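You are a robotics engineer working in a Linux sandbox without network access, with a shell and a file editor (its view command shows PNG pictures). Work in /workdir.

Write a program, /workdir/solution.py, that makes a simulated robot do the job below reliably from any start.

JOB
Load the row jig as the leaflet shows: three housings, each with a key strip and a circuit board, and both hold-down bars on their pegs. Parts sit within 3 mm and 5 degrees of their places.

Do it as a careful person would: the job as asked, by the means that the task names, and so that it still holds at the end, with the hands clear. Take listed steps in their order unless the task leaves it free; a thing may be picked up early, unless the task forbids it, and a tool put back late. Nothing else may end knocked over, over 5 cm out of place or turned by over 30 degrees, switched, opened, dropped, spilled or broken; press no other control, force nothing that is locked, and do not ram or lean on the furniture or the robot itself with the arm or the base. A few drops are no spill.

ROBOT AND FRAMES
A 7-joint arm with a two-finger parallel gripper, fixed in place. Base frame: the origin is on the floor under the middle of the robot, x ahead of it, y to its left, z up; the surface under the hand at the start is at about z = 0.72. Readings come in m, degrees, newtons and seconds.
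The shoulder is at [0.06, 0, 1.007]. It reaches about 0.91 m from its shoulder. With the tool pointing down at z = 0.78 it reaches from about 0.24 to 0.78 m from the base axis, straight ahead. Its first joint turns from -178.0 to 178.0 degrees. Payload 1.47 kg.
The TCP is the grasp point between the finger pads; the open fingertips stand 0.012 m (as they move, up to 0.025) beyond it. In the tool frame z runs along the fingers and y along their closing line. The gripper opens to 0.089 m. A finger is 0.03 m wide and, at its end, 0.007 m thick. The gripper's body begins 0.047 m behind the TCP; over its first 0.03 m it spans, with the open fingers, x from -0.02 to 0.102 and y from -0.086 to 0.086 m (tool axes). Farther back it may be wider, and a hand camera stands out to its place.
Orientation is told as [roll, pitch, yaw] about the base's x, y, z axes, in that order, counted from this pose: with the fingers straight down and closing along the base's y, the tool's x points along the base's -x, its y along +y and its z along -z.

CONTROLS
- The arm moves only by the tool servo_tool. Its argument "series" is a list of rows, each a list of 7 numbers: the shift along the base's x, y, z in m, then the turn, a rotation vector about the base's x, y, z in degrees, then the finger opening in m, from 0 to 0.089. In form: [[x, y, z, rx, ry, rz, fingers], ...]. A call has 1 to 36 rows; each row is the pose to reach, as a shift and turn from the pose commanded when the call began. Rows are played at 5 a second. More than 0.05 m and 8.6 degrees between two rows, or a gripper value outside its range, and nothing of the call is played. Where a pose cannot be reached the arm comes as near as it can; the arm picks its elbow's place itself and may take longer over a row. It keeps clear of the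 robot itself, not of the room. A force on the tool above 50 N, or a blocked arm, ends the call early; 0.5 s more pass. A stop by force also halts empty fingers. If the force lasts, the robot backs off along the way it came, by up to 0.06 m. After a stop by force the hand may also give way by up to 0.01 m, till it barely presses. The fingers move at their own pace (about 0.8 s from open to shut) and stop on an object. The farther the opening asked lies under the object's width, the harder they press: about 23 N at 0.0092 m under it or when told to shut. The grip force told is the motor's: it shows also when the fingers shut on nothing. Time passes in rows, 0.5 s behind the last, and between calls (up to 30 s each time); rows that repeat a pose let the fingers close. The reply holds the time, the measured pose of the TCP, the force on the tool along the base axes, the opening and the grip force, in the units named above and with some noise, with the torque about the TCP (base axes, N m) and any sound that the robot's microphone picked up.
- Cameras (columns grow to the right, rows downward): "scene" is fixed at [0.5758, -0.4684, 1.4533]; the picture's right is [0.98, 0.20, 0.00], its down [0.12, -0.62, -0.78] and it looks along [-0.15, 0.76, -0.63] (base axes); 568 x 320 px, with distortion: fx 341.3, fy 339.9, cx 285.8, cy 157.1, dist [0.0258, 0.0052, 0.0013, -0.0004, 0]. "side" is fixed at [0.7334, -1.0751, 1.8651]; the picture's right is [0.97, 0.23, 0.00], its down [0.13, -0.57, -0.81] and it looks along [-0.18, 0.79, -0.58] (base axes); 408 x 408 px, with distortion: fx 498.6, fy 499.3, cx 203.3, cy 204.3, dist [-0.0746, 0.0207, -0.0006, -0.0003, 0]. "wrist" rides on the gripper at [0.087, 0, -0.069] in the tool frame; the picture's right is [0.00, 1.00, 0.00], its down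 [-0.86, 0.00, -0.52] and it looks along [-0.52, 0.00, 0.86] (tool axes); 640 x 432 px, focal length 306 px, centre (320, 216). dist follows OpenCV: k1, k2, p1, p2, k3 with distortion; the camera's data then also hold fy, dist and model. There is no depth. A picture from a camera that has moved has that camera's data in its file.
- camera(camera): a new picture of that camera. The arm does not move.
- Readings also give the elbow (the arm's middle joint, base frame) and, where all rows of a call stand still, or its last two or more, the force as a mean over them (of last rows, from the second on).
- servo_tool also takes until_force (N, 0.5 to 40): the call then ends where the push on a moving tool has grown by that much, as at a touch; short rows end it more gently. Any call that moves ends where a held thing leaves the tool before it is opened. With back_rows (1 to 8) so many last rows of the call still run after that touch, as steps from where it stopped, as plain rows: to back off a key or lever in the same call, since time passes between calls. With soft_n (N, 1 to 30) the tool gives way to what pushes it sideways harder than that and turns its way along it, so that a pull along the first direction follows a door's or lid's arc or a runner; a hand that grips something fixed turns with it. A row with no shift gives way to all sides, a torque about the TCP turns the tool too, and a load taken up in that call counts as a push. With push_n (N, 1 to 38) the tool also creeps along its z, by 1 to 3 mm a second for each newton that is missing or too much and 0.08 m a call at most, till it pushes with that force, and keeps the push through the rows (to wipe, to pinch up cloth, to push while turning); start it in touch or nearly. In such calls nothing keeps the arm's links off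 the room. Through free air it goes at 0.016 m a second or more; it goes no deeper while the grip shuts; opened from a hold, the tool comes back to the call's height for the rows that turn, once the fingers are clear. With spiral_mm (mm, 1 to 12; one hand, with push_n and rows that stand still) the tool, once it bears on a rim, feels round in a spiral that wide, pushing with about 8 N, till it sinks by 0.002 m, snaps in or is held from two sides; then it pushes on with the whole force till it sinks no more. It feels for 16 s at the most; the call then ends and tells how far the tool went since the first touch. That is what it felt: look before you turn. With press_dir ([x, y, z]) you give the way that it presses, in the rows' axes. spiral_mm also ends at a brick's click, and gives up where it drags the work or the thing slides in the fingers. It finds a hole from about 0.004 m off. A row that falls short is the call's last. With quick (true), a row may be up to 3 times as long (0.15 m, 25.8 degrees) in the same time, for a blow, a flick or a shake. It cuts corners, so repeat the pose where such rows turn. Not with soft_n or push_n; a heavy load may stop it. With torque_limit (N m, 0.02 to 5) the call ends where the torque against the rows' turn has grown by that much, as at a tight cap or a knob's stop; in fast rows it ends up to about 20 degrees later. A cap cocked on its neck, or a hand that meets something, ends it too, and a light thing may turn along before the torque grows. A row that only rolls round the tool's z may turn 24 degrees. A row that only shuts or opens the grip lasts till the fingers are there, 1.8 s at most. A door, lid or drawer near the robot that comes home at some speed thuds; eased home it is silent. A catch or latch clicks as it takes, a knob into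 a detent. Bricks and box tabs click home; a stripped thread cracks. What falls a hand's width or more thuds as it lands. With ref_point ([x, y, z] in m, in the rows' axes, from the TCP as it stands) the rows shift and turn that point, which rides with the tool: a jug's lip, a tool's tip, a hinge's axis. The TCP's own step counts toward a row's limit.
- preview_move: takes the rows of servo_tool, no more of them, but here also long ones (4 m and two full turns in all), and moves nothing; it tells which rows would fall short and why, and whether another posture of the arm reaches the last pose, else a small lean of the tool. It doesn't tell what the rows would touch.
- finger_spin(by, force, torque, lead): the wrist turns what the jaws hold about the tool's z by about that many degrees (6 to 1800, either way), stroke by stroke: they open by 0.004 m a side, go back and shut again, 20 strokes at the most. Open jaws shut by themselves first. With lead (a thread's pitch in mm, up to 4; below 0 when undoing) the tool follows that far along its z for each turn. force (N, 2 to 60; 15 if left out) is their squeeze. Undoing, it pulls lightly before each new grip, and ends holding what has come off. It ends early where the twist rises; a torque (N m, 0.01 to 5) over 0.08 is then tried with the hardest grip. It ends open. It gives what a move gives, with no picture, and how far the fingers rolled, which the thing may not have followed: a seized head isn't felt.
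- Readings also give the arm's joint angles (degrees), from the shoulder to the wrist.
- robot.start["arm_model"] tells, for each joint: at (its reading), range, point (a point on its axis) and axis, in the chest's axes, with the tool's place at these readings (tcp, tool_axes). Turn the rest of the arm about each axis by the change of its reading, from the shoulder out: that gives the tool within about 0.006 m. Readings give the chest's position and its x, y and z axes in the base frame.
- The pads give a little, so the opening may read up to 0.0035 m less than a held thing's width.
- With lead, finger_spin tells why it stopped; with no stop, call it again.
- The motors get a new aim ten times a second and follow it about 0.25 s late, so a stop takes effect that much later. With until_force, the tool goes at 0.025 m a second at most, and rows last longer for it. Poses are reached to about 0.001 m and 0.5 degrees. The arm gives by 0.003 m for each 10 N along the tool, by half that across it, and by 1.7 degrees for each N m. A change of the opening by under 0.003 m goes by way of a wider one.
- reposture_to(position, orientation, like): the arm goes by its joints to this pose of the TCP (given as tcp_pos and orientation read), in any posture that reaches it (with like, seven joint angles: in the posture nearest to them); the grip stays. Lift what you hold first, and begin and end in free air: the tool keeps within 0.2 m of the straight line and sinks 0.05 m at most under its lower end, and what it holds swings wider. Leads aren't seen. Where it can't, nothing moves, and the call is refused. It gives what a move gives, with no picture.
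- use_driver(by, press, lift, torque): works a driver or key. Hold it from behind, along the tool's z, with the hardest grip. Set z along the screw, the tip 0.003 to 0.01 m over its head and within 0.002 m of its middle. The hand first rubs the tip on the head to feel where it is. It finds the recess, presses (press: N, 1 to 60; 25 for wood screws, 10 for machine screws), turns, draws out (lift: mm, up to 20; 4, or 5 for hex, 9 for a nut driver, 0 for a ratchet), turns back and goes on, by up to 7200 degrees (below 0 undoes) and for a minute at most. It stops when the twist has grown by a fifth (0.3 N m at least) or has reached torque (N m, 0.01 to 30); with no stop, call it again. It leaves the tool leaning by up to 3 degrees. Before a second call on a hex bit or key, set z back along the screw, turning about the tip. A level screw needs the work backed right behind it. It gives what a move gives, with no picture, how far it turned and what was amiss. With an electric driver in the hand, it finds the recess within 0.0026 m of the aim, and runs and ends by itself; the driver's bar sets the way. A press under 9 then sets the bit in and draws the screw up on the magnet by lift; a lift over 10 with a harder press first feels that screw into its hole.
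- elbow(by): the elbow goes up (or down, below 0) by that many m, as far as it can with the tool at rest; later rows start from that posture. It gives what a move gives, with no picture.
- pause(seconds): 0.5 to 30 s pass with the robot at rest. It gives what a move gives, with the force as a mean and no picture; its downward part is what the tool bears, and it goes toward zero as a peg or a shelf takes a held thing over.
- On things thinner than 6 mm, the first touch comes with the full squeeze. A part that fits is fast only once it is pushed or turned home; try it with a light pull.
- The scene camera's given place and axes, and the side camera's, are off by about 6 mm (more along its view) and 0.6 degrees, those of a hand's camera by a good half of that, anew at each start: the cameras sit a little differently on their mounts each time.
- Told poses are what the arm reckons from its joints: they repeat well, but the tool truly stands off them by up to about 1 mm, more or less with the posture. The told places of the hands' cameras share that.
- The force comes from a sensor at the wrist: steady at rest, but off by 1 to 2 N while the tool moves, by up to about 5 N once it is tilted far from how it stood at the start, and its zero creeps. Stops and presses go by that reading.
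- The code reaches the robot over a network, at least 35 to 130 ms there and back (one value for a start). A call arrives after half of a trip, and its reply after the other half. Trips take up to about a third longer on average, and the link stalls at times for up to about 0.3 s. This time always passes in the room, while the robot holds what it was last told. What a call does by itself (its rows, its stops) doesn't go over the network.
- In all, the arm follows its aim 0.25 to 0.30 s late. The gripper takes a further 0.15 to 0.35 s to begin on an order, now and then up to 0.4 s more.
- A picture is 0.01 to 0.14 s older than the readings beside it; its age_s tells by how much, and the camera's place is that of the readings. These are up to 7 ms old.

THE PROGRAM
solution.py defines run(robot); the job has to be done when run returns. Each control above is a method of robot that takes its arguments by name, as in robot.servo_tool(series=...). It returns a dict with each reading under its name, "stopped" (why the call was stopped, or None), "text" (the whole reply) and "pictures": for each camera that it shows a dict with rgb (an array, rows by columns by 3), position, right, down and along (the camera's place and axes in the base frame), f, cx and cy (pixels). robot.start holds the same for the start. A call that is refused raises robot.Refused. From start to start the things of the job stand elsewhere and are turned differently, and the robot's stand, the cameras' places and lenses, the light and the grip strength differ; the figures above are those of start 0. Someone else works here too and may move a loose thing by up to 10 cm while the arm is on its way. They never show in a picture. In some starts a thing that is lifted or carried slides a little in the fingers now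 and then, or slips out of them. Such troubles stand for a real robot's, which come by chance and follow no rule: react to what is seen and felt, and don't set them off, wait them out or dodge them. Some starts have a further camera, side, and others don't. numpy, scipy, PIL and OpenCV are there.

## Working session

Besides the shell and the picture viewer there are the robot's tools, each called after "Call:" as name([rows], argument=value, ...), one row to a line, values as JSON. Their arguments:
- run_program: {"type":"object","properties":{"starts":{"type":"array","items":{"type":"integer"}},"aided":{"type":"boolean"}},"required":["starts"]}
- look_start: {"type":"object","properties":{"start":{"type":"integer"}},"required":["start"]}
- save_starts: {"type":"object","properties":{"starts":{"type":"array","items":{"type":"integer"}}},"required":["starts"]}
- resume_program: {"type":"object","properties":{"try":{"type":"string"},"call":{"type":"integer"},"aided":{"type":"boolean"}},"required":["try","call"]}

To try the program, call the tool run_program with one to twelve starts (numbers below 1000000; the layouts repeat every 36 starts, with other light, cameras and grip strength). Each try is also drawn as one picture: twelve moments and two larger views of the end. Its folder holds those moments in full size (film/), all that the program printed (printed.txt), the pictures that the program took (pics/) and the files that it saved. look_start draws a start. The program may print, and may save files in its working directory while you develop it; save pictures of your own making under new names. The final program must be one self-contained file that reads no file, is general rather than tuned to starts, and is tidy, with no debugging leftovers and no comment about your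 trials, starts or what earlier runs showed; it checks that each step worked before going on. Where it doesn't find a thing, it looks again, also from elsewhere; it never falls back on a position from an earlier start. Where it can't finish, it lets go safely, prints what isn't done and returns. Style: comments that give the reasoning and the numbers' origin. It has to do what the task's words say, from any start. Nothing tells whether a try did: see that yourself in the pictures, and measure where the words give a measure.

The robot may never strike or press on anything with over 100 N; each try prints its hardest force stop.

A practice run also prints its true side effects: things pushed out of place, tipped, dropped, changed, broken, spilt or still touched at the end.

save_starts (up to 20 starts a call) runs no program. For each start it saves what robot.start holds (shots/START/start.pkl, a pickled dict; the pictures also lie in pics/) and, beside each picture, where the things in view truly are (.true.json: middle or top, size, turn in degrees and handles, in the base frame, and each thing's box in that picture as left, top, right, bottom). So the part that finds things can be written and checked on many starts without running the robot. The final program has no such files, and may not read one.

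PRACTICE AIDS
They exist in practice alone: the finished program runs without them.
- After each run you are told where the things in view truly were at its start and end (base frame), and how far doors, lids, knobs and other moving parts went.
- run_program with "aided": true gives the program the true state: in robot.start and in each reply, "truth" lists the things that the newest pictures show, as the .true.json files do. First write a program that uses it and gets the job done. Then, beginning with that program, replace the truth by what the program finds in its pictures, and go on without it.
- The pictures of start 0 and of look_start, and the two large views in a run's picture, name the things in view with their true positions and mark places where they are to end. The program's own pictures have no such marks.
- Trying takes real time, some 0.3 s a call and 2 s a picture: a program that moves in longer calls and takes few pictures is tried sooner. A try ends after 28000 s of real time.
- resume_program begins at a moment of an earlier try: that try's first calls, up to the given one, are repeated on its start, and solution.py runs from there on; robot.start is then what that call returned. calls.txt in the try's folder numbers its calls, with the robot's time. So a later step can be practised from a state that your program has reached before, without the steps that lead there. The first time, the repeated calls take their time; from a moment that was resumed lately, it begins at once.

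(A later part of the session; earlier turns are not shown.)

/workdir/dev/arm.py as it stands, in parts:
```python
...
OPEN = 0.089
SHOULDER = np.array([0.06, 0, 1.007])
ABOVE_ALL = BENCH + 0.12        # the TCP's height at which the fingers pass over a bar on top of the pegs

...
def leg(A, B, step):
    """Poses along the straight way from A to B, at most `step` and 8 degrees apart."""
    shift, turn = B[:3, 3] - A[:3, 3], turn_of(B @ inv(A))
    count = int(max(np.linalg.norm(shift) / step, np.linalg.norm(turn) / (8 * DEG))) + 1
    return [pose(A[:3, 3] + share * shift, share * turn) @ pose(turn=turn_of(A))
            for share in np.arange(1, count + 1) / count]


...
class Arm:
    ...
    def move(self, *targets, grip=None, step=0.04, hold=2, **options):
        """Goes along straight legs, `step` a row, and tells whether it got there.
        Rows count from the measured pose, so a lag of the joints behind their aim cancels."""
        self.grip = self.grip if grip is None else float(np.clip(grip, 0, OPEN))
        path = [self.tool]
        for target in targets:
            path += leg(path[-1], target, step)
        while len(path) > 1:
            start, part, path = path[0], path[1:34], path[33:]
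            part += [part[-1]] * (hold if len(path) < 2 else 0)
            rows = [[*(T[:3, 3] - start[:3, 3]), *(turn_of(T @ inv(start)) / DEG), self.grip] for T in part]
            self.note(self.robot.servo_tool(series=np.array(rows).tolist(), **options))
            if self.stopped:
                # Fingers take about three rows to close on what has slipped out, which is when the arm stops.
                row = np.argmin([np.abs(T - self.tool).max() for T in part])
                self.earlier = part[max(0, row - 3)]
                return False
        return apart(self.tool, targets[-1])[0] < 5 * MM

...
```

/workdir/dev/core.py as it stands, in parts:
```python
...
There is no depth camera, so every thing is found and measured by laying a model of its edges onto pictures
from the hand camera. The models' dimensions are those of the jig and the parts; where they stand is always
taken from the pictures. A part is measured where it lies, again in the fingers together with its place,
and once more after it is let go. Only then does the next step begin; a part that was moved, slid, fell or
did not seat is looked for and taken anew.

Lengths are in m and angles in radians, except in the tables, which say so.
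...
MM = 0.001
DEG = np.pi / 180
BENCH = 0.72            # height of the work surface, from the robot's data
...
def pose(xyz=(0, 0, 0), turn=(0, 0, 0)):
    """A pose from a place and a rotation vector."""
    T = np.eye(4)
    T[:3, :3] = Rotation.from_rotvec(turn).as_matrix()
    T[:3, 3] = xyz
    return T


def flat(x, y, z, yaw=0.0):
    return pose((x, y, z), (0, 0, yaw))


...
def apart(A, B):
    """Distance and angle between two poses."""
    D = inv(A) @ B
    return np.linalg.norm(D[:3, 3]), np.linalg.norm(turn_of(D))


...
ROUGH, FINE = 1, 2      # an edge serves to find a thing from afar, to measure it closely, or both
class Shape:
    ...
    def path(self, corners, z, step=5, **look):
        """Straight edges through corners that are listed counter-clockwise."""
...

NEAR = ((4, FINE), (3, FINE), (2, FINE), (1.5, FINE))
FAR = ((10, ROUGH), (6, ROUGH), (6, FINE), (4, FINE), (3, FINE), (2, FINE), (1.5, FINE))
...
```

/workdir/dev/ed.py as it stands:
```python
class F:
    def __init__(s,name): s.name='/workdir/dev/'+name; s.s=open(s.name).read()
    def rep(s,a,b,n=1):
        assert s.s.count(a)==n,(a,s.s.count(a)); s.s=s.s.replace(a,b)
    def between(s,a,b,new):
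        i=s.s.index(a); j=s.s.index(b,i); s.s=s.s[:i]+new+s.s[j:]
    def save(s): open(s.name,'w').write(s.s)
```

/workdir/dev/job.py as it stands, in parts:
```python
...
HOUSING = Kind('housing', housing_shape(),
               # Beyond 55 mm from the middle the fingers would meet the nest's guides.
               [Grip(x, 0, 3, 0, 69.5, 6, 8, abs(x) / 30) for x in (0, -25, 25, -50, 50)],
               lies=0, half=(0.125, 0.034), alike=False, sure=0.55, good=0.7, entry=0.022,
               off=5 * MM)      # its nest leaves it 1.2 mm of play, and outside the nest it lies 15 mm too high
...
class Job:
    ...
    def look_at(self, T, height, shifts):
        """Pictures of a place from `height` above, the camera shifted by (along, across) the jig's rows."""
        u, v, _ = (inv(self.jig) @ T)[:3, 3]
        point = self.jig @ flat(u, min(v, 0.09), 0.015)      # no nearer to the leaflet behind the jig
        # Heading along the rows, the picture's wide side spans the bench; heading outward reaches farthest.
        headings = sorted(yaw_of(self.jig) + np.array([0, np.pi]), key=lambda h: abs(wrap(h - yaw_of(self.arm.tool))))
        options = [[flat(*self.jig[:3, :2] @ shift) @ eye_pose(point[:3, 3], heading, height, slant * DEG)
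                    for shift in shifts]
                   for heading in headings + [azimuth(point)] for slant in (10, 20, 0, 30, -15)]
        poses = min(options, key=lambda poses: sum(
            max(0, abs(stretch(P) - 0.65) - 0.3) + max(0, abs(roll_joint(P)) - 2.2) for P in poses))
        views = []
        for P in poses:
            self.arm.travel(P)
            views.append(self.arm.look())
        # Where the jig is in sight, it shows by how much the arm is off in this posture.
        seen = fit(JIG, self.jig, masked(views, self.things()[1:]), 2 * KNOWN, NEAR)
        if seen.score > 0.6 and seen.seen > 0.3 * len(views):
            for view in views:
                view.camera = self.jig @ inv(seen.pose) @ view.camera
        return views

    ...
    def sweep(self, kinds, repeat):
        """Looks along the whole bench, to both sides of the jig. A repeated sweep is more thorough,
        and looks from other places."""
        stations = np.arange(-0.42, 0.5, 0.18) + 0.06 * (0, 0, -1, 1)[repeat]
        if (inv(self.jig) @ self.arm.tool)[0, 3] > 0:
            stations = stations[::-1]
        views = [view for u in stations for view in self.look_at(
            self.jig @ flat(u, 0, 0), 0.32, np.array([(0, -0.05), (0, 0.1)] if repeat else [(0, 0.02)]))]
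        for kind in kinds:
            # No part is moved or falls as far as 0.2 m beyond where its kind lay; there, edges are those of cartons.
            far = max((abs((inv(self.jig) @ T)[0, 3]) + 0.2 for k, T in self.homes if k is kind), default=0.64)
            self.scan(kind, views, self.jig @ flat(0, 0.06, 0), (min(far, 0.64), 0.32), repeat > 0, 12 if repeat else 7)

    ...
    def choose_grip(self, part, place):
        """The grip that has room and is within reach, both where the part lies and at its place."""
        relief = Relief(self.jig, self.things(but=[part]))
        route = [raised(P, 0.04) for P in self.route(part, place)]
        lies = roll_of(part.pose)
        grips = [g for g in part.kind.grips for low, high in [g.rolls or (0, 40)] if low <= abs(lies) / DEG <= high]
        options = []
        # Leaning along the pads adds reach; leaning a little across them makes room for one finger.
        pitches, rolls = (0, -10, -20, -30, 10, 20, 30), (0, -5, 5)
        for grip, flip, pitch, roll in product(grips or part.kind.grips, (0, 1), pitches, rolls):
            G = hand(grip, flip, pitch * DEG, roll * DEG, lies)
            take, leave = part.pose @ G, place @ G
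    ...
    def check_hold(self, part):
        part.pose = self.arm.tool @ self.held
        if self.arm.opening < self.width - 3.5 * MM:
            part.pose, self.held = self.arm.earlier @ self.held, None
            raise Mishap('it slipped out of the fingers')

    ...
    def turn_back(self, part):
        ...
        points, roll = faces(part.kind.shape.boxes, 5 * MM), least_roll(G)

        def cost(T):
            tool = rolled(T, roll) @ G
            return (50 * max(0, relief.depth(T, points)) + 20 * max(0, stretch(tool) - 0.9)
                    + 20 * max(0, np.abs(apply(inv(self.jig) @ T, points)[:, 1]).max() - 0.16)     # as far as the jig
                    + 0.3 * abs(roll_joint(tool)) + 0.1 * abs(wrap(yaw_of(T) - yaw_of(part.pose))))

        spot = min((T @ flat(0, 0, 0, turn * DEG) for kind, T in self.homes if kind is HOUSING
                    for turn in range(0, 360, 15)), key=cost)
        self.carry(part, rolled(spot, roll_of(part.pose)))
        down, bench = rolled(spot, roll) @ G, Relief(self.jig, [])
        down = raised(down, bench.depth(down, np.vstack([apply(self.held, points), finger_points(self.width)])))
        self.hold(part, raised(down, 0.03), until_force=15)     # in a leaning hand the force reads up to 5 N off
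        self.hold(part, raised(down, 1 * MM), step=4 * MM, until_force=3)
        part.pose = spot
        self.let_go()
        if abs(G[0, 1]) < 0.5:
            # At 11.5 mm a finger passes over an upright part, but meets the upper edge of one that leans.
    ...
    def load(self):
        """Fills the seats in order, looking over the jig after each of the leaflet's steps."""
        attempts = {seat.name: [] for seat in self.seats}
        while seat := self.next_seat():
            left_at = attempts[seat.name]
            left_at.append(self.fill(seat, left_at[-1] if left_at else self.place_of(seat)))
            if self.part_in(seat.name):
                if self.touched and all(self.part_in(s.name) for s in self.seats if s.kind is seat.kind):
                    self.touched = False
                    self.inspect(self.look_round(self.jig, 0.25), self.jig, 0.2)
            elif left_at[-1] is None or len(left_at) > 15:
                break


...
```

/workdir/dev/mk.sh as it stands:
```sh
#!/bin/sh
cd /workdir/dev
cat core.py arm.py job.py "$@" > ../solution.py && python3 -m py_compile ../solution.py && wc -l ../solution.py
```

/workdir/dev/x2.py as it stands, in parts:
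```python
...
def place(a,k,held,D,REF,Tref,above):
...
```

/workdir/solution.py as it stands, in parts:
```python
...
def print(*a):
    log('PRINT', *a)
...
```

Call:
run_program(starts=[234,225,87,125,219,253,256,259,262,265])

```text
start 234: the program ran to its end; ended at 580 s after 402 calls; force stops 0; side effects: none; picture: runs/052_start234/film.png
truly, at the start (base frame, m): control panel housing middle [0.084, 0.505, 0.735], turned -42.0 degrees; rubber key strip middle [0.627, 0.236, 0.735], turned -46.0 degrees; display circuit board middle [0.474, 0.089, 0.738], turned -47.0 degrees; control panel housing middle [0.154, 0.579, 0.735], turned -44.0 degrees; rubber key strip middle [0.653, 0.257, 0.735], turned -47.0 degrees; display circuit board middle [0.53, 0.142, 0.738], turned -45.0 degrees; control panel housing middle [0.26, 0.703, 0.735], turned -28.0 degrees; rubber key strip middle [0.678, 0.279, 0.735], turned -46.0 degrees; display circuit board middle [0.587, 0.196, 0.738], turned -47.0 degrees; hold-down bar middle [0.661, 0.087, 0.735], turned -43.0 degrees; hold-down bar middle [0.754, -0.004, 0.735], turned 124.0 degrees
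truly, at the end (base frame, m): control panel housing middle [0.328, 0.299, 0.745], turned -45.0 degrees; rubber key strip middle [0.343, 0.313, 0.737], turned -45.0 degrees; display circuit board middle [0.454, 0.426, 0.747], turned -45.0 degrees; control panel housing middle [0.389, 0.36, 0.745], turned -45.0 degrees; rubber key strip middle [0.404, 0.375, 0.737], turned -45.0 degrees; display circuit board middle [0.329, 0.3, 0.747], turned -45.0 degrees; control panel housing middle [0.452, 0.424, 0.745], turned -45.0 degrees; rubber key strip middle [0.467, 0.44, 0.737], turned -45.0 degrees; display circuit board middle [0.388, 0.363, 0.747], turned -45.0 degrees; hold-down bar middle [0.322, 0.427, 0.765], turned -45.0 degrees; hold-down bar middle [0.455, 0.294, 0.765], turned 135.0 degrees; leaflet middle [0.628, 0.54, 0.853], turned -45.0 degrees; foam parts rest middle [0.567, 0.176, 0.727], turned -46.0 degrees
truly, parts that move: mailer left inner wall turns from 90 (shut) to 0 (open) degrees: 0 at the start, 0 to 0 on the way, 0 at the end; mailer left wall top turns from 90 (shut) to 0 (open) degrees: 0 at the start, 0 to 0 on the way, 0 at the end
['[402] PRINT The jig is loaded.\n']

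start 225: the program ran to its end; ended at 545 s after 384 calls; force stops 0; side effects: none; picture: runs/052_start225/film.png
truly, at the start (base frame, m): control panel housing middle [0.142, 0.521, 0.735], turned -50.0 degrees; rubber key strip middle [0.663, 0.265, 0.735], turned -45.0 degrees; display circuit board middle [0.512, 0.116, 0.738], turned -47.0 degrees; control panel housing middle [0.201, 0.618, 0.735], turned -47.0 degrees; rubber key strip middle [0.688, 0.287, 0.735], turned -46.0 degrees; display circuit board middle [0.568, 0.17, 0.738], turned -44.0 degrees; control panel housing middle [0.335, 0.78, 0.735], turned 40.0 degrees; rubber key strip middle [0.713, 0.309, 0.735], turned -45.0 degrees; display circuit board middle [0.623, 0.225, 0.738], turned -46.0 degrees; hold-down bar middle [0.692, 0.142, 0.735], turned -45.0 degrees; hold-down bar middle [0.769, 0.051, 0.735], turned 108.0 degrees
truly, at the end (base frame, m): control panel housing middle [0.362, 0.333, 0.745], turned -45.0 degrees; rubber key strip middle [0.377, 0.349, 0.737], turned -46.0 degrees; display circuit board middle [0.487, 0.459, 0.747], turned -45.0 degrees; control panel housing middle [0.425, 0.396, 0.745], turned -45.0 degrees; rubber key strip middle [0.44, 0.411, 0.737], turned -45.0 degrees; display circuit board middle [0.363, 0.335, 0.747], turned -44.0 degrees; control panel housing middle [0.487, 0.458, 0.745], turned -45.0 degrees; rubber key strip middle [0.502, 0.474, 0.737], turned -44.0 degrees; display circuit board middle [0.425, 0.398, 0.747], turned -44.0 degrees; hold-down bar middle [0.358, 0.462, 0.765], turned -45.0 degrees; hold-down bar middle [0.49, 0.33, 0.765], turned 135.0 degrees; leaflet middle [0.657, 0.578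, 0.853], turned -43.0 degrees; foam parts rest middle [0.604, 0.204, 0.727], turned -45.0 degrees
truly, parts that move: mailer left inner wall turns from 90 (shut) to 0 (open) degrees: 0 at the start, 0 to 0 on the way, 0 at the end; mailer left wall top turns from 90 (shut) to 0 (open) degrees: 0 at the start, 0 to 0 on the way, 0 at the end
['[384] PRINT The jig is loaded.\n']

start 87: the program ran to its end; ended at 698 s after 505 calls; force stops 0; side effects: none; picture: runs/052_start87/film.png
truly, at the start (base frame, m): control panel housing middle [0.044, 0.481, 0.735], turned 143.0 degrees; rubber key strip middle [0.597, 0.199, 0.735], turned -47.0 degrees; display circuit board middle [0.44, 0.056, 0.738], turned -49.0 degrees; control panel housing middle [0.13, 0.547, 0.735], turned -47.0 degrees; rubber key strip middle [0.624, 0.22, 0.735], turned -48.0 degrees; display circuit board middle [0.498, 0.108, 0.738], turned -47.0 degrees; control panel housing middle [0.306, 0.705, 0.735], turned 42.0 degrees; rubber key strip middle [0.65, 0.241, 0.735], turned -48.0 degrees; display circuit board middle [0.556, 0.16, 0.738], turned -49.0 degrees; hold-down bar middle [0.648, 0.085, 0.735], turned -44.0 degrees; hold-down bar middle [0.735, -0.026, 0.735], turned 131.0 degrees; leaflet middle [0.565, 0.536, 0.853], turned -45.0 degrees
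truly, at the end (base frame, m): control panel housing middle [0.354, 0.325, 0.745], turned -45.0 degrees; rubber key strip middle [0.306, 0.279, 0.737], turned -44.0 degrees; display circuit board middle [0.292, 0.266, 0.747], turned -45.0 degrees; control panel housing middle [0.292, 0.264, 0.745], turned -45.0 degrees; rubber key strip middle [0.368, 0.34, 0.737], turned -45.0 degrees; display circuit board middle [0.417, 0.39, 0.747], turned -45.0 degrees; control panel housing middle [0.416, 0.389, 0.745], turned -45.0 degrees; rubber key strip middle [0.431, 0.404, 0.737], turned -44.0 degrees; display circuit board middle [0.354, 0.327, 0.747], turned -44.0 degrees; hold-down bar middle [0.288, 0.391, 0.765], turned -45.0 degrees; hold-down bar middle [0.419, 0.259, 0.765], turned 135.0 degrees; leaflet middle [0.565, 0.536, 0.853], turned -45.0 degrees; foam parts rest middle [0.536, 0.141, 0.727], turned -48.0 degrees
truly, parts that move: mailer left inner wall turns from 90 (shut) to 0 (open) degrees: 0 at the start, 0 to 0 on the way, 0 at the end; mailer left wall top turns from 90 (shut) to 0 (open) degrees: 0 at the start, 0 to 0 on the way, 0 at the end
['[505] PRINT The jig is loaded.\n']

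start 125: the program ran to its end; ended at 629 s after 432 calls; force stops 0; side effects: none; picture: runs/052_start125/film.png
truly, at the start (base frame, m): control panel housing middle [0.055, 0.458, 0.735], turned -40.0 degrees; rubber key strip middle [0.605, 0.208, 0.735], turned -44.0 degrees; display circuit board middle [0.455, 0.058, 0.738], turned -46.0 degrees; control panel housing middle [0.115, 0.549, 0.735], turned -43.0 degrees; rubber key strip middle [0.63, 0.231, 0.735], turned -46.0 degrees; display circuit board middle [0.51, 0.113, 0.738], turned -44.0 degrees; control panel housing middle [0.209, 0.621, 0.735], turned -52.0 degrees; rubber key strip middle [0.655, 0.253, 0.735], turned -45.0 degrees; display circuit board middle [0.566, 0.168, 0.738], turned -46.0 degrees; hold-down bar middle [0.623, 0.072, 0.735], turned -45.0 degrees; hold-down bar middle [0.703, -0.012, 0.735], turned -49.0 degrees; foam parts rest middle [0.546, 0.147, 0.727], turned -45.0 degrees
truly, at the end (base frame, m): control panel housing middle [0.292, 0.264, 0.745], turned -45.0 degrees; rubber key strip middle [0.306, 0.279, 0.737], turned -46.0 degrees; display circuit board middle [0.292, 0.265, 0.747], turned -45.0 degrees; control panel housing middle [0.355, 0.326, 0.745], turned -45.0 degrees; rubber key strip middle [0.37, 0.342, 0.737], turned -45.0 degrees; display circuit board middle [0.418, 0.389, 0.747], turned -44.0 degrees; control panel housing middle [0.417, 0.388, 0.745], turned -45.0 degrees; rubber key strip middle [0.432, 0.403, 0.737], turned -45.0 degrees; display circuit board middle [0.355, 0.329, 0.747], turned -45.0 degrees; hold-down bar middle [0.288, 0.392, 0.765], turned -45.0 degrees; hold-down bar middle [0.42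, 0.259, 0.765], turned 135.0 degrees; leaflet middle [0.562, 0.529, 0.853], turned -45.0 degrees; foam parts rest middle [0.546, 0.147, 0.727], turned -45.0 degrees
truly, parts that move: mailer left inner wall turns from 90 (shut) to 0 (open) degrees: 0 at the start, 0 to 0 on the way, 0 at the end; mailer left wall top turns from 90 (shut) to 0 (open) degrees: 0 at the start, 0 to 0 on the way, 0 at the end
['[432] PRINT The jig is loaded.\n']

start 219: the program ran to its end; ended at 905 s after 672 calls; force stops 0; side effects: none; picture: runs/052_start219/film.png
truly, at the start (base frame, m): control panel housing middle [0.078, 0.494, 0.735], turned -40.0 degrees; rubber key strip middle [0.624, 0.243, 0.735], turned -45.0 degrees; display circuit board middle [0.473, 0.094, 0.738], turned -47.0 degrees; control panel housing middle [0.166, 0.579, 0.735], turned -52.0 degrees; rubber key strip middle [0.649, 0.265, 0.735], turned -46.0 degrees; display circuit board middle [0.528, 0.149, 0.738], turned -44.0 degrees; control panel housing middle [0.256, 0.653, 0.735], turned -45.0 degrees; rubber key strip middle [0.675, 0.287, 0.735], turned -45.0 degrees; display circuit board middle [0.584, 0.203, 0.738], turned -46.0 degrees; hold-down bar middle [0.647, 0.111, 0.735], turned -44.0 degrees; hold-down bar middle [0.699, 0.09, 0.735], turned -42.0 degrees; foam parts rest middle [0.564, 0.182, 0.727], turned -46.0 degrees
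truly, at the end (base frame, m): control panel housing middle [0.328, 0.299, 0.745], turned -45.0 degrees; rubber key strip middle [0.343, 0.315, 0.737], turned -45.0 degrees; display circuit board middle [0.452, 0.425, 0.747], turned -45.0 degrees; control panel housing middle [0.39, 0.361, 0.745], turned -45.0 degrees; rubber key strip middle [0.404, 0.376, 0.737], turned -45.0 degrees; display circuit board middle [0.328, 0.301, 0.747], turned -45.0 degrees; control panel housing middle [0.451, 0.423, 0.745], turned -45.0 degrees; rubber key strip middle [0.465, 0.439, 0.737], turned -45.0 degrees; display circuit board middle [0.39, 0.363, 0.747], turned -45.0 degrees; hold-down bar middle [0.322, 0.427, 0.765], turned -45.0 degrees; hold-down bar middle [0.455, 0.294, 0.765], turned -45.0 degrees; leaflet middle [0.576, 0.593, 0.853], turned -46.0 degrees; foam parts rest middle [0.564, 0.182, 0.727], turned -46.0 degrees
truly, parts that move: mailer left inner wall turns from 90 (shut) to 0 (open) degrees: 0 at the start, 0 to 0 on the way, 0 at the end
['[672] PRINT The jig is loaded.\n']

start 253: the program ran to its end; ended at 633 s after 462 calls; force stops 0; side effects: none; picture: runs/052_start253/film.png
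truly, at the start (base frame, m): control panel housing middle [0.098, 0.542, 0.735], turned -45.0 degrees; rubber key strip middle [0.671, 0.28, 0.735], turned -43.0 degrees; display circuit board middle [0.527, 0.124, 0.738], turned -44.0 degrees; control panel housing middle [0.18, 0.593, 0.735], turned -46.0 degrees; rubber key strip middle [0.695, 0.303, 0.735], turned -44.0 degrees; display circuit board middle [0.58, 0.181, 0.738], turned -42.0 degrees; control panel housing middle [0.268, 0.708, 0.735], turned -54.0 degrees; rubber key strip middle [0.72, 0.326, 0.735], turned -43.0 degrees; display circuit board middle [0.633, 0.238, 0.738], turned -44.0 degrees; hold-down bar middle [0.687, 0.133, 0.735], turned -45.0 degrees; hold-down bar middle [0.765, 0.054, 0.735], turned -71.0 degrees
truly, at the end (base frame, m): control panel housing middle [0.488, 0.459, 0.745], turned -45.0 degrees; rubber key strip middle [0.376, 0.349, 0.737], turned -45.0 degrees; display circuit board middle [0.487, 0.461, 0.747], turned -45.0 degrees; control panel housing middle [0.362, 0.334, 0.745], turned -45.0 degrees; rubber key strip middle [0.44, 0.411, 0.737], turned -45.0 degrees; display circuit board middle [0.363, 0.337, 0.747], turned -45.0 degrees; control panel housing middle [0.425, 0.396, 0.745], turned -45.0 degrees; rubber key strip middle [0.503, 0.474, 0.737], turned -45.0 degrees; display circuit board middle [0.427, 0.398, 0.747], turned -45.0 degrees; hold-down bar middle [0.358, 0.462, 0.765], turned -45.0 degrees; hold-down bar middle [0.491, 0.33, 0.765], turned -45.0 degrees; leaflet middle [0.636, 0.607, 0.853], turned -45.0 degrees; foam parts rest middle [0.614, 0.216, 0.727], turned -43.0 degrees
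truly, parts that move: mailer left inner wall turns from 90 (shut) to 0 (open) degrees: 0 at the start, 0 to 0 on the way, 0 at the end; mailer left wall top turns from 90 (shut) to 0 (open) degrees: 0 at the start, 0 to 0 on the way, 0 at the end
['[462] PRINT The jig is loaded.\n']

start 256: the program ran to its end; ended at 623 s after 463 calls; force stops 0; side effects: none; picture: runs/052_start256/film.png
truly, at the start (base frame, m): control panel housing middle [0.305, 0.25, 0.735], turned -95.0 degrees; rubber key strip middle [0.518, -0.317, 0.735], turned -89.0 degrees; display circuit board middle [0.305, -0.321, 0.738], turned -90.0 degrees; control panel housing middle [0.417, 0.24, 0.735], turned -91.0 degrees; rubber key strip middle [0.551, -0.319, 0.735], turned -90.0 degrees; display circuit board middle [0.383, -0.32, 0.738], turned -88.0 degrees; control panel housing middle [0.55, 0.259, 0.735], turned 108.0 degrees; rubber key strip middle [0.585, -0.321, 0.735], turned -89.0 degrees; display circuit board middle [0.461, -0.319, 0.738], turned -90.0 degrees; hold-down bar middle [0.442, -0.434, 0.735], turned -90.0 degrees; hold-down bar middle [0.468, -0.498, 0.735], turned 87.0 degrees; foam parts rest middle [0.433, -0.32, 0.727], turned -89.0 degrees; key carton middle [0.355, -0.695, 0.728], turned -2.0 degrees
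truly, at the end (base frame, m): control panel housing middle [0.43, -0.07, 0.745], turned -90.0 degrees; rubber key strip middle [0.364, -0.071, 0.737], turned -90.0 degrees; display circuit board middle [0.52, -0.069, 0.747], turned -91.0 degrees; control panel housing middle [0.343, -0.071, 0.745], turned -90.0 degrees; rubber key strip middle [0.451, -0.07, 0.737], turned -90.0 degrees; display circuit board middle [0.344, -0.07, 0.747], turned -91.0 degrees; control panel housing middle [0.519, -0.071, 0.745], turned -90.0 degrees; rubber key strip middle [0.54, -0.071, 0.737], turned -90.0 degrees; display circuit board middle [0.431, -0.069, 0.747], turned -90.0 degrees; hold-down bar middle [0.429, 0.024, 0.765], turned -90.0 degrees; hold-down bar middle [0.431, -0.163, 0.765], turned 90.0 degrees; leaflet middle [0.721, -0.132, 0.853], turned -90.0 degrees; foam parts rest middle [0.433, -0.32, 0.727], turned -89.0 degrees
truly, parts that move: mailer left inner wall turns from 90 (shut) to 0 (open) degrees: 0 at the start, 0 to 0 on the way, 0 at the end
['[463] PRINT The jig is loaded.\n']

start 259: the program ran to its end; ended at 591 s after 434 calls; force stops 0; side effects: none; picture: runs/052_start259/film.png
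truly, at the start (base frame, m): control panel housing middle [0.065, 0.426, 0.735], turned -40.0 degrees; rubber key strip middle [0.64, 0.173, 0.735], turned -44.0 degrees; display circuit board middle [0.49, 0.022, 0.738], turned -46.0 degrees; control panel housing middle [0.155, 0.516, 0.735], turned -44.0 degrees; rubber key strip middle [0.665, 0.195, 0.735], turned -46.0 degrees; display circuit board middle [0.546, 0.077, 0.738], turned -44.0 degrees; control panel housing middle [0.27, 0.577, 0.735], turned 121.0 degrees; rubber key strip middle [0.69, 0.218, 0.735], turned -45.0 degrees; display circuit board middle [0.601, 0.133, 0.738], turned -46.0 degrees; hold-down bar middle [0.666, 0.029, 0.735], turned -44.0 degrees; hold-down bar middle [0.741, -0.016, 0.735], turned 125.0 degrees
truly, at the end (base frame, m): control panel housing middle [0.328, 0.228, 0.745], turned -45.0 degrees; rubber key strip middle [0.343, 0.243, 0.737], turned -45.0 degrees; display circuit board middle [0.329, 0.231, 0.747], turned -45.0 degrees; control panel housing middle [0.453, 0.353, 0.745], turned -45.0 degrees; rubber key strip middle [0.405, 0.306, 0.737], turned -45.0 degrees; display circuit board middle [0.453, 0.356, 0.747], turned -45.0 degrees; control panel housing middle [0.39, 0.291, 0.745], turned -45.0 degrees; rubber key strip middle [0.467, 0.368, 0.737], turned -45.0 degrees; display circuit board middle [0.391, 0.293, 0.747], turned -45.0 degrees; hold-down bar middle [0.323, 0.356, 0.765], turned -45.0 degrees; hold-down bar middle [0.455, 0.223, 0.765], turned 135.0 degrees; leaflet middle [0.6, 0.501, 0.853], turned -45.0 degrees; foam parts rest middle [0.581, 0.112, 0.727], turned -45.0 degrees
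truly, parts that move: mailer left inner wall turns from 90 (shut) to 0 (open) degrees: 0 at the start, 0 to 0 on the way, 0 at the end
['[434] PRINT The jig is loaded.\n']

start 262: the program ran to its end; ended at 734 s after 528 calls; force stops 0; side effects: none; picture: runs/052_start262/film.png
truly, at the start (base frame, m): control panel housing middle [0.044, 0.516, 0.735], turned -47.0 degrees; rubber key strip middle [0.595, 0.28, 0.735], turned -42.0 degrees; display circuit board middle [0.452, 0.123, 0.738], turned -44.0 degrees; control panel housing middle [0.13, 0.613, 0.735], turned -44.0 degrees; rubber key strip middle [0.619, 0.303, 0.735], turned -43.0 degrees; display circuit board middle [0.505, 0.181, 0.738], turned -41.0 degrees; control panel housing middle [0.321, 0.756, 0.735], turned 56.0 degrees; rubber key strip middle [0.644, 0.327, 0.735], turned -42.0 degrees; display circuit board middle [0.558, 0.238, 0.738], turned -43.0 degrees; hold-down bar middle [0.617, 0.133, 0.735], turned -45.0 degrees; hold-down bar middle [0.69, 0.049, 0.735], turned -58.0 degrees; foam parts rest middle [0.539, 0.216, 0.727], turned -43.0 degrees
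truly, at the end (base frame, m): control panel housing middle [0.291, 0.334, 0.745], turned -45.0 degrees; rubber key strip middle [0.306, 0.35, 0.737], turned -45.0 degrees; display circuit board middle [0.417, 0.461, 0.747], turned -46.0 degrees; control panel housing middle [0.354, 0.397, 0.745], turned -45.0 degrees; rubber key strip middle [0.368, 0.412, 0.737], turned -45.0 degrees; display circuit board middle [0.293, 0.336, 0.747], turned -44.0 degrees; control panel housing middle [0.417, 0.459, 0.745], turned -45.0 degrees; rubber key strip middle [0.432, 0.473, 0.737], turned -45.0 degrees; display circuit board middle [0.354, 0.399, 0.747], turned -44.0 degrees; hold-down bar middle [0.288, 0.463, 0.765], turned -45.0 degrees; hold-down bar middle [0.42, 0.33, 0.765], turned -45.0 degrees; leaflet middle [0.572, 0.601, 0.853], turned -45.0 degrees; foam parts rest middle [0.539, 0.216, 0.727], turned -43.0 degrees
truly, parts that move: mailer left inner wall turns from 90 (shut) to 0 (open) degrees: 0 at the start, 0 to 0 on the way, 0 at the end; mailer left wall top turns from 90 (shut) to 0 (open) degrees: 0 at the start, 0 to 0 on the way, 0 at the end
['[528] PRINT The jig is loaded.\n']

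start 265: the program ran to its end; ended at 607 s after 435 calls; force stops 0; side effects: none; picture: runs/052_start265/film.png
truly, at the start (base frame, m): control panel housing middle [0.048, 0.445, 0.735], turned -41.0 degrees; rubber key strip middle [0.596, 0.203, 0.735], turned -47.0 degrees; display circuit board middle [0.439, 0.059, 0.738], turned -49.0 degrees; control panel housing middle [0.12, 0.553, 0.735], turned -43.0 degrees; rubber key strip middle [0.622, 0.224, 0.735], turned -48.0 degrees; display circuit board middle [0.497, 0.112, 0.738], turned -46.0 degrees; control panel housing middle [0.221, 0.641, 0.735], turned -47.0 degrees; rubber key strip middle [0.648, 0.246, 0.735], turned -47.0 degrees; display circuit board middle [0.555, 0.165, 0.738], turned -48.0 degrees; hold-down bar middle [0.683, -0.047, 0.735], turned -30.0 degrees; hold-down bar middle [0.641, 0.058, 0.735], turned -54.0 degrees; foam parts rest middle [0.534, 0.145, 0.727], turned -48.0 degrees; leaflet middle [0.585, 0.515, 0.853], turned -45.0 degrees
truly, at the end (base frame, m): control panel housing middle [0.292, 0.264, 0.745], turned -45.0 degrees; rubber key strip middle [0.307, 0.279, 0.737], turned -45.0 degrees; display circuit board middle [0.292, 0.266, 0.747], turned -46.0 degrees; control panel housing middle [0.354, 0.326, 0.745], turned -45.0 degrees; rubber key strip middle [0.369, 0.341, 0.737], turned -45.0 degrees; display circuit board middle [0.419, 0.39, 0.747], turned -45.0 degrees; control panel housing middle [0.417, 0.388, 0.745], turned -45.0 degrees; rubber key strip middle [0.432, 0.403, 0.737], turned -45.0 degrees; display circuit board middle [0.355, 0.327, 0.747], turned -45.0 degrees; hold-down bar middle [0.419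, 0.259, 0.765], turned -45.0 degrees; hold-down bar middle [0.288, 0.392, 0.765], turned -45.0 degrees; leaflet middle [0.585, 0.515, 0.853], turned -45.0 degrees; foam parts rest middle [0.534, 0.145, 0.727], turned -48.0 degrees
truly, parts that move: mailer left inner wall turns from 90 (shut) to 0 (open) degrees: 0 at the start, 0 to 0 on the way, 0 at the end; mailer left wall top turns from 90 (shut) to 0 (open) degrees: 0 at the start, 0 to 0 on the way, 0 at the end
['[435] PRINT The jig is loaded.\n']
```

```bash
cd /workdir/dev; cp job.py job_v6.py; for d in ../runs/052_*; do echo "== $d"; grep -E "PRINT|LOST|LAY|RUB|TURN|sweep True|put False" $d/log.txt | cut -c1-150; done; cat drops.py | head -40
```

```text
== ../runs/052_start125
[361] PRINT right hold-down bar: it slipped out of the fingers
[375]   TURN from 86 to 37 g 0.018
[432] PRINT The jig is loaded.
== ../runs/052_start219
[54] PRINT middle housing: it is not where it was
[161]   RUB -1.2 -0.0 5.3 1.1 -0.0 0.1
[247]   RUB -1.0 -0.4 5.1 0.2 -0.3 -0.0
[291]   RUB -0.9 -2.0 2.0 -15.7 0.1 0.1
[672] PRINT The jig is loaded.
== ../runs/052_start225
[81] PRINT back housing: the way is blocked
[384] PRINT The jig is loaded.
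== ../runs/052_start234
[131]   RUB -0.9 -2.3 3.1 -17.1 -0.1 0.7
[223]   RUB -1.1 1.2 5.0 0.9 -0.1 -0.1
[402] PRINT The jig is loaded.
== ../runs/052_start253
[462] PRINT The jig is loaded.
== ../runs/052_start256
[463] PRINT The jig is loaded.
== ../runs/052_start259
[434] PRINT The jig is loaded.
== ../runs/052_start262
[311]   RUB 0.1 0.7 2.9 11.4 -0.4 0.5
[528] PRINT The jig is loaded.
== ../runs/052_start265
[51] PRINT middle housing: it is not where it was
[435] PRINT The jig is loaded.
== ../runs/052_start87
[66] PRINT middle housing: it slipped out of the fingers
[505] PRINT The jig is loaded.
# drops.py RUN [all]: one line per fall: where it was gripped next, and what went wrong until it was carried again
import glob,re,sys,collections
short={'the fingers meet something':'M','the fingers did not close on it':'C','the hand does not get to it':'H','it is not where it was':'N','it does not sit right in the fingers':'W','the way is blocked':'B'}
for f in sorted(glob.glob(f'/workdir/runs/{sys.argv[1]}_start*/log.txt')):
    L=open(f).read().split('\n'); out=[]; cur=None; seat=''; n=0
    for l in L:
        c=l.split(']')[0][1:]
        if 'FILL' in l: seat=' '.join(l.split()[2:-2])
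        if 'left the tool' in l or 'slipped' in l and not (cur and cur[0]==c): cur=[c,seat,'',''] ; out.append(cur); n+=1; continue
        if 'DONE' in l: cur=None; continue
        ev=''
        for k,v in short.items():
            if k in l: ev=v
        for k,v in (('sweep True','S'),('LAY','L'),('RUB','r'),('LOST','X'),('RESCUE','R'),('TURN','T'),('NUDGE','U')):
            if k in l: ev=v
        if ev and not cur: cur=[c,seat,'(no fall)','']; out.append(cur)
        if cur and not cur[2] and '  grip (' in l: cur[2]=l[l.index('('):l.index(')')+1]
        if cur: cur[3]+=ev
    print('==',f.split('/')[3],n,'falls;',L[-3][:90],L[-2])
    for o in out:
        if len(o[3].replace('r',''))>=(1 if len(sys.argv)>2 else 2) or 'S' in o[3]: print('  ',*o)
```

```bash
cd /workdir/runs; grep -n -B14 -A14 "way is blocked" 052_start225/log.txt | cut -c1-190; echo; for d in 052_*; do echo "== $d $(grep -c 'FILL.*circuit' $d/log.txt)"; grep -E "DONE.*circuit" $d/log.txt | cut -c1-100; done
```

```text
24-[56]     watch True (-314.8 -2.0 20.3 -0.5 -0.2 -2.1) slide -0.2 -0.3 -0.3 -0.1 -0.6 -0.1 g 0.0692 J3,7 [4.2, -54.2]
25-[58]     watch True (0.2 -1.1 37.1 -0.3 0.1 -0.1) slide -0.0 -0.0 -0.0 -0.1 -0.0 -0.0 g 0.0692 J3,7 [1.7, -87.9]
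26-[60]     watch True (0.9 0.4 32.2 -0.1 -0.0 0.2) slide 0.0 -0.0 -0.0 -0.0 -0.0 0.0 g 0.0692 J3,7 [1.7, -88.0]
27-[62]     watch True (0.9 -0.1 9.7 0.0 -0.1 0.1) slide 0.0 0.0 0.0 0.0 -0.0 -0.0 g 0.0692 J3,7 [1.8, -87.7]
28-[62]   put True 0.9 -0.1 -0.5 0.0 -0.1 0.1
29-[65] FILL middle housing t 114.9
30-[65]   recheck housing (-0.0 0.0 10.2 0.0 0.0 0.0)
31-[72]       fit 0.82 seen 2.70 (0.4 -0.1 9.9 0.5 -0.1 0.2) d 0.4 -0.1 -0.3 0.5 -0.1 0.2
32-[72]   inspect  
33-[72] DONE middle housing 0.4 -0.1 -0.3 0.5 -0.1 0.2
34-[72] FILL back housing t 122.4
35-[72]   grip (-334.8 207.4 -0.3 0.5 0.1 85.0) (-50, 0, 3)   -56.4 -1.5 28.6 -5.3 19.9 178.2 short 0.0 stretch 0.964
36-[74]       fit 0.92 seen 0.81 (-334.5 207.4 0.2 0.4 0.1 85.0) d -0.0 -0.3 0.5 -0.0 0.0 -0.1
37-[79]     watch True (-333.2 207.2 19.0 0.4 -0.1 85.1) slide 0.2 -0.4 -0.5 -0.1 -0.2 0.1 g 0.0699 J3,7 [-18.9, 31.1]
38:[81] PRINT back housing: the way is blocked
39-[82]     STOP stopped in row 11: the force on the tool changed by as much as was ask F [-0.8, 0.3, 0.5] g 0.0699 J [106.2, 67.8, -43.0, 60.6, 21.9, 70.3, 119.8]
40-[85] FILL back housing t 149.6
41-[85]   recheck housing (-274.0 14.7 37.6 -0.1 0.1 -0.0)
42-[87]     elbow J3 -44.5 -> -29.1 None
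43-[93]       fit 0.87 seen 2.79 (-272.6 13.4 10.7 -1.0 -4.9 -0.4) d 1.4 -1.3 -26.8 -0.9 -5.0 -0.3
44-[93]   inspect  
45-[93]   grip (-272.6 13.4 10.7 -1.0 -4.9 -0.4) (0, 0, 3)   0.0 0.0 21.6 0.0 -0.0 -0.0 short 0.0 stretch 0.870
46-[95]       fit 0.83 seen 0.89 (-272.4 13.3 10.6 -1.0 -4.9 -0.3) d 0.2 -0.1 -0.2 0.0 0.0 0.0
47-[100]     watch True (-272.8 12.8 29.9 -1.2 -5.2 -0.5) slide -0.5 -0.3 -0.5 -0.0 0.1 -0.1 g 0.0692 J3,7 [7.8, -53.5]
48-[102]     watch True (0.4 88.0 37.8 -0.1 -0.1 -0.1) slide -0.1 -0.0 -0.0 0.0 -0.0 -0.0 g 0.0692 J3,7 [7.4, -84.1]
49-[104]     watch True (0.3 88.1 32.1 -0.1 -0.0 -0.1) slide -0.0 -0.0 -0.0 -0.0 0.0 0.0 g 0.0692 J3,7 [7.4, -84.1]
50-[106]     watch True (0.1 88.0 10.5 -0.0 0.0 0.3) slide -0.1 0.0 0.0 -0.0 0.0 0.0 g 0.0692 J3,7 [7.4, -84.1]
51-[106]   put True 0.1 0.0 0.3 -0.0 0.0 0.3
52-[109] FILL back housing t 184.6

== 052_start125 7
[239] DONE front circuit board -0.2 -0.5 0.0 -0.2 -0.0 -0.0
[291] DONE middle circuit board -1.0 0.7 -0.4 -0.3 -0.0 -0.1
[316] DONE back circuit board 0.7 0.1 -0.0 -0.1 0.1 1.1
== 052_start219 8
[397] DONE front circuit board -1.7 0.3 -0.0 -0.1 -0.1 -0.3
[492] DONE middle circuit board -1.3 -0.1 -0.3 -0.1 -0.1 0.4
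[585] DONE back circuit board -0.4 -1.4 0.1 0.0 0.0 -0.1
== 052_start225 6
[251] DONE front circuit board -0.6 0.2 -0.2 -0.1 -0.1 0.6
[275] DONE middle circuit board -1.5 0.6 -0.8 -0.2 0.0 0.2
[308] DONE back circuit board -0.3 -1.0 0.2 -0.0 -0.1 0.2
== 052_start234 6
[268] DONE front circuit board 0.5 0.6 0.0 0.2 -0.2 -0.3
[302] DONE middle circuit board -1.9 -0.0 -0.7 -0.5 -0.1 -0.4
[335] DONE back circuit board 0.6 1.2 0.2 0.2 -0.3 0.1
== 052_start253 8
[270] DONE front circuit board -0.9 0.6 -0.3 -0.2 -0.1 0.0
[303] DONE middle circuit board 0.6 1.3 0.3 -0.7 -0.1 0.0
[382] DONE back circuit board -0.7 -0.9 0.3 0.2 0.2 0.2
== 052_start256 6
[310] DONE front circuit board -0.5 -0.1 0.3 0.0 0.0 -0.6
[338] DONE middle circuit board -0.7 -0.7 0.1 -0.2 -0.0 -0.0
[399] DONE back circuit board -1.6 -0.4 0.3 0.2 -0.1 -0.8
== 052_start259 6
[280] DONE front circuit board -1.4 1.6 0.1 0.3 0.1 0.0
[327] DONE middle circuit board 0.0 1.2 0.4 -0.3 -0.4 -0.5
[367] DONE back circuit board -1.6 0.7 -0.4 0.0 -0.1 -0.3
== 052_start262 6
[383] DONE front circuit board 0.5 0.6 -0.5 -0.3 -0.0 0.4
[429] DONE middle circuit board -0.7 0.8 -0.5 -0.2 -0.0 0.6
[464] DONE back circuit board -1.6 0.4 0.1 0.2 -0.1 -0.7
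== 052_start265 7
[303] DONE front circuit board -1.2 0.5 0.5 0.1 0.0 -0.3
[336] DONE middle circuit board -0.0 -1.0 -0.2 -0.2 0.1 0.0
[373] DONE back circuit board 0.7 0.8 -0.0 0.1 0.1 0.5
== 052_start87 10
[293] DONE front circuit board -1.0 -0.5 -0.3 -0.1 -0.1 0.4
[342] DONE middle circuit board -1.4 0.5 0.1 0.1 -0.1 0.8
[445] DONE back circuit board -1.0 -0.3 -0.3 -0.3 0.0 0.1
```

```bash
cd /workdir/runs; grep -E "FILL|grip \(|put |DONE|STOP|RUB|fit" 052_start219/log.txt | sed -n '/circuit/,$p' | cut -c1-150 | grep -v "  fit" | head -70
```

```text
[318] FILL front circuit board t 477.6
[318]   grip (248.7 -52.4 15.9 -1.7 -1.0 0.7) (0, 0, -7)   0.0 0.0 14.0 0.0 -0.0 180.0 short 0.0 stretch 0.647
[384]   put True -1.8 -0.4 14.4 -0.0 0.4 -0.0
[387] FILL front circuit board t 562.7
[397] DONE front circuit board -1.7 0.3 -0.0 -0.1 -0.1 -0.3
[397] FILL middle circuit board t 572.6
[397]   grip (249.5 26.0 15.8 1.2 -0.5 -1.3) (0, 0, -7)   0.0 0.0 14.0 0.0 -0.0 180.0 short 0.0 stretch 0.739
[442]   put True -1.1 0.8 13.2 -0.1 0.1 -0.1
[445] FILL middle circuit board t 630.9
[453]   grip (-0.9 3.9 25.8 0.3 -0.2 0.0) (49.5, -4, 1) L  49.5 -4.0 25.7 0.0 -0.0 -90.0 short 0.0 stretch 0.634
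[479]     STOP stopped in row 6: the force on the tool changed by as much as was aske F [-0.1, 0.3, -0.2] g 0.0068 J [22.0, 22.6, 19.5, 125.2, -13.3, 
[480]   put True -1.7 -0.8 -0.4 0.4 0.7 0.1
[483] FILL middle circuit board t 671.6
[492] DONE middle circuit board -1.3 -0.1 -0.3 -0.1 -0.1 0.4
[492] FILL back circuit board t 682.6
[492]   grip (248.1 -129.8 17.7 0.5 -0.2 -1.8) (0, 0, -7)   0.0 0.0 14.0 0.0 -0.0 180.0 short 0.0 stretch 0.531
[524]   put True -1.4 -0.5 9.6 0.2 -0.2 0.1
[527] FILL back circuit board t 727.5
[534]   grip (-2.6 89.0 26.7 0.4 -0.0 0.1) (49.5, -4, 1) L  49.5 -4.0 25.7 0.0 -0.0 -90.0 short 0.0 stretch 0.764
[573]     STOP stopped in row 6: the force on the tool changed by as much as was aske F [-0.3, 0.5, 0.2] g 0.0068 J [9.9, 41.7, 37.8, 101.7, -34.1, 48
[574]   put True -0.6 -1.3 -0.7 -0.3 0.5 -0.2
[577] FILL back circuit board t 781.9
[585] DONE back circuit board -0.4 -1.4 0.1 0.0 0.0 -0.1
[591] FILL left hold-down bar t 798.9
[591]   grip (359.2 4.7 -1.0 2.1 -0.1 90.9) (0, 0, 11.5)   0.0 0.0 36.5 0.0 -0.0 180.0 short 0.0 stretch 0.811
[633]   put True 0.5 0.2 -0.6 -0.2 0.1 -0.1
[636] FILL left hold-down bar t 854.5
[642] DONE left hold-down bar -0.2 0.3 -1.1 -0.3 -0.0 -0.1
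[642] FILL right hold-down bar t 862.7
[642]   grip (410.6 27.4 -0.3 0.6 0.0 93.6) (0, 0, 11.5)   0.0 0.0 36.5 0.0 -0.0 180.0 short 0.0 stretch 0.880
[655]     STOP stopped in row 12: the force on the tool changed by as much as was ask F [0.1, 0.8, -0.9] g 0.0179 J [30.6, 20.5, 6.1, 123.4, -3.2, 36.
[656]   put True -1.5 -0.2 -2.3 0.0 0.2 0.1
[659] FILL right hold-down bar t 889.4
[665] DONE right hold-down bar 0.2 -0.1 -0.6 0.9 0.1 0.2
```

```bash
cd /workdir/dev; cat > e5.py <<'E'
from ed import F
f=F('core.py')
f.rep('''from the hand camera. The models' dimensions are those of the jig and the parts; where they stand is always
taken from the pictures. A part is measured where it lies, again in the fingers together with its place,
and once more after it is let go. Only then does the next step begin; a part that was moved, slid, fell or
did not seat is looked for and taken anew.
''','''from the hand camera. The models' dimensions are measured off the jig and the parts themselves; where these
stand is always taken from the pictures. A part is measured where it lies, again in the fingers together with
its place, and once more after it is let go. Only then does the next step begin; a part that was moved, slid,
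fell or did not seat is looked for and taken anew.
''')
f.rep('''NEAR = ((4, FINE)''','''# The spans, in pixels, for a thing that is known to about 2 mm or to about 8 mm: a pixel is 0.5 to 1 mm of it.
NEAR = ((4, FINE)''')
f.save()
f=F('arm.py')
f.rep('''"""Poses along the straight way from A to B, at most `step` and 8 degrees apart."""''',
      '''"""Poses along the straight way from A to B, at most `step` and 8 degrees apart (a row may turn by 8.6)."""''')
f.rep('''            start, part, path = path[0], path[1:34], path[33:]
''','''            start, part, path = path[0], path[1:34], path[33:]      # a call takes 36 rows, with those that hold
''')
f.rep('''SHOULDER = np.array([0.06, 0, 1.007])
''','''SHOULDER = np.array([0.06, 0, 1.007])       # both from the robot's data
''')
f.save()
f=F('job.py')
f.rep('''        poses = min(options, key=lambda poses: sum(
''','''        # The first option that neither folds nor stretches the arm, and keeps its last joint within 125 degrees.
        poses = min(options, key=lambda poses: sum(
''')
f.rep('''        and looks from other places."""
''','''        and looks from other places. At 0.18 m from one to the next, every spot is in two pictures."""
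''')
f.rep('''        """The grip that has room and is within reach, both where the part lies and at its place."""
''','''        """The grip that has room and is within reach, both where the part lies and at its place.
        Costs of a few units rank what works; 20 and more mark what is tried only for want of anything else."""
''')
f.rep('''        if self.arm.opening < self.width - 3.5 * MM:
''','''        if self.arm.opening < self.width - 3.5 * MM:        # more than the pads can give
''')
f.rep('''        spot = min((T @ flat(0, 0, 0, turn * DEG) for kind, T in self.homes if kind is HOUSING
                    for turn in range(0, 360, 15)), key=cost)
''','''        spots = [T for kind, T in self.homes if kind is HOUSING] or [flat(*part.pose[:2, 3], BENCH)]
        spot = min((T @ flat(0, 0, 0, turn * DEG) for T in spots for turn in range(0, 360, 15)), key=cost)
''')
f.rep('''        """Fills the seats in order, looking over the jig after each of the leaflet's steps."""
''','''        """Fills the seats in order, looking over the jig after each of the leaflet's steps.
        Placing a part and checking it take two attempts; 16 for a seat allow for many a slip."""
''')
f.save()
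E
python3 e5.py && ./mk.sh && cd .. && awk 'length>120{print FNR": "length}' solution.py; python3 - <<'E'
import ast,re
src=open('/workdir/solution.py').read(); t=ast.parse(src)
# names defined but never used
defs=[n.name for n in ast.walk(t) if isinstance(n,(ast.FunctionDef,ast.ClassDef))]+[x.id for n in t.body if isinstance(n,ast.Assign) for x in ast.walk(n.targets[0]) if isinstance(x,ast.Name)]
print([d for d in defs if len(re.findall(r'\b'+d+r'\b',src))<2])
E
cp dev/core.py dev/core_v7.py; cp dev/arm.py dev/arm_v7.py; cp dev/job.py dev/job_v7.py; md5sum solution.py
```

```text
1347 ../solution.py
['run']
f157749f8b99226ee7ca55f4a417abb7  solution.py
```

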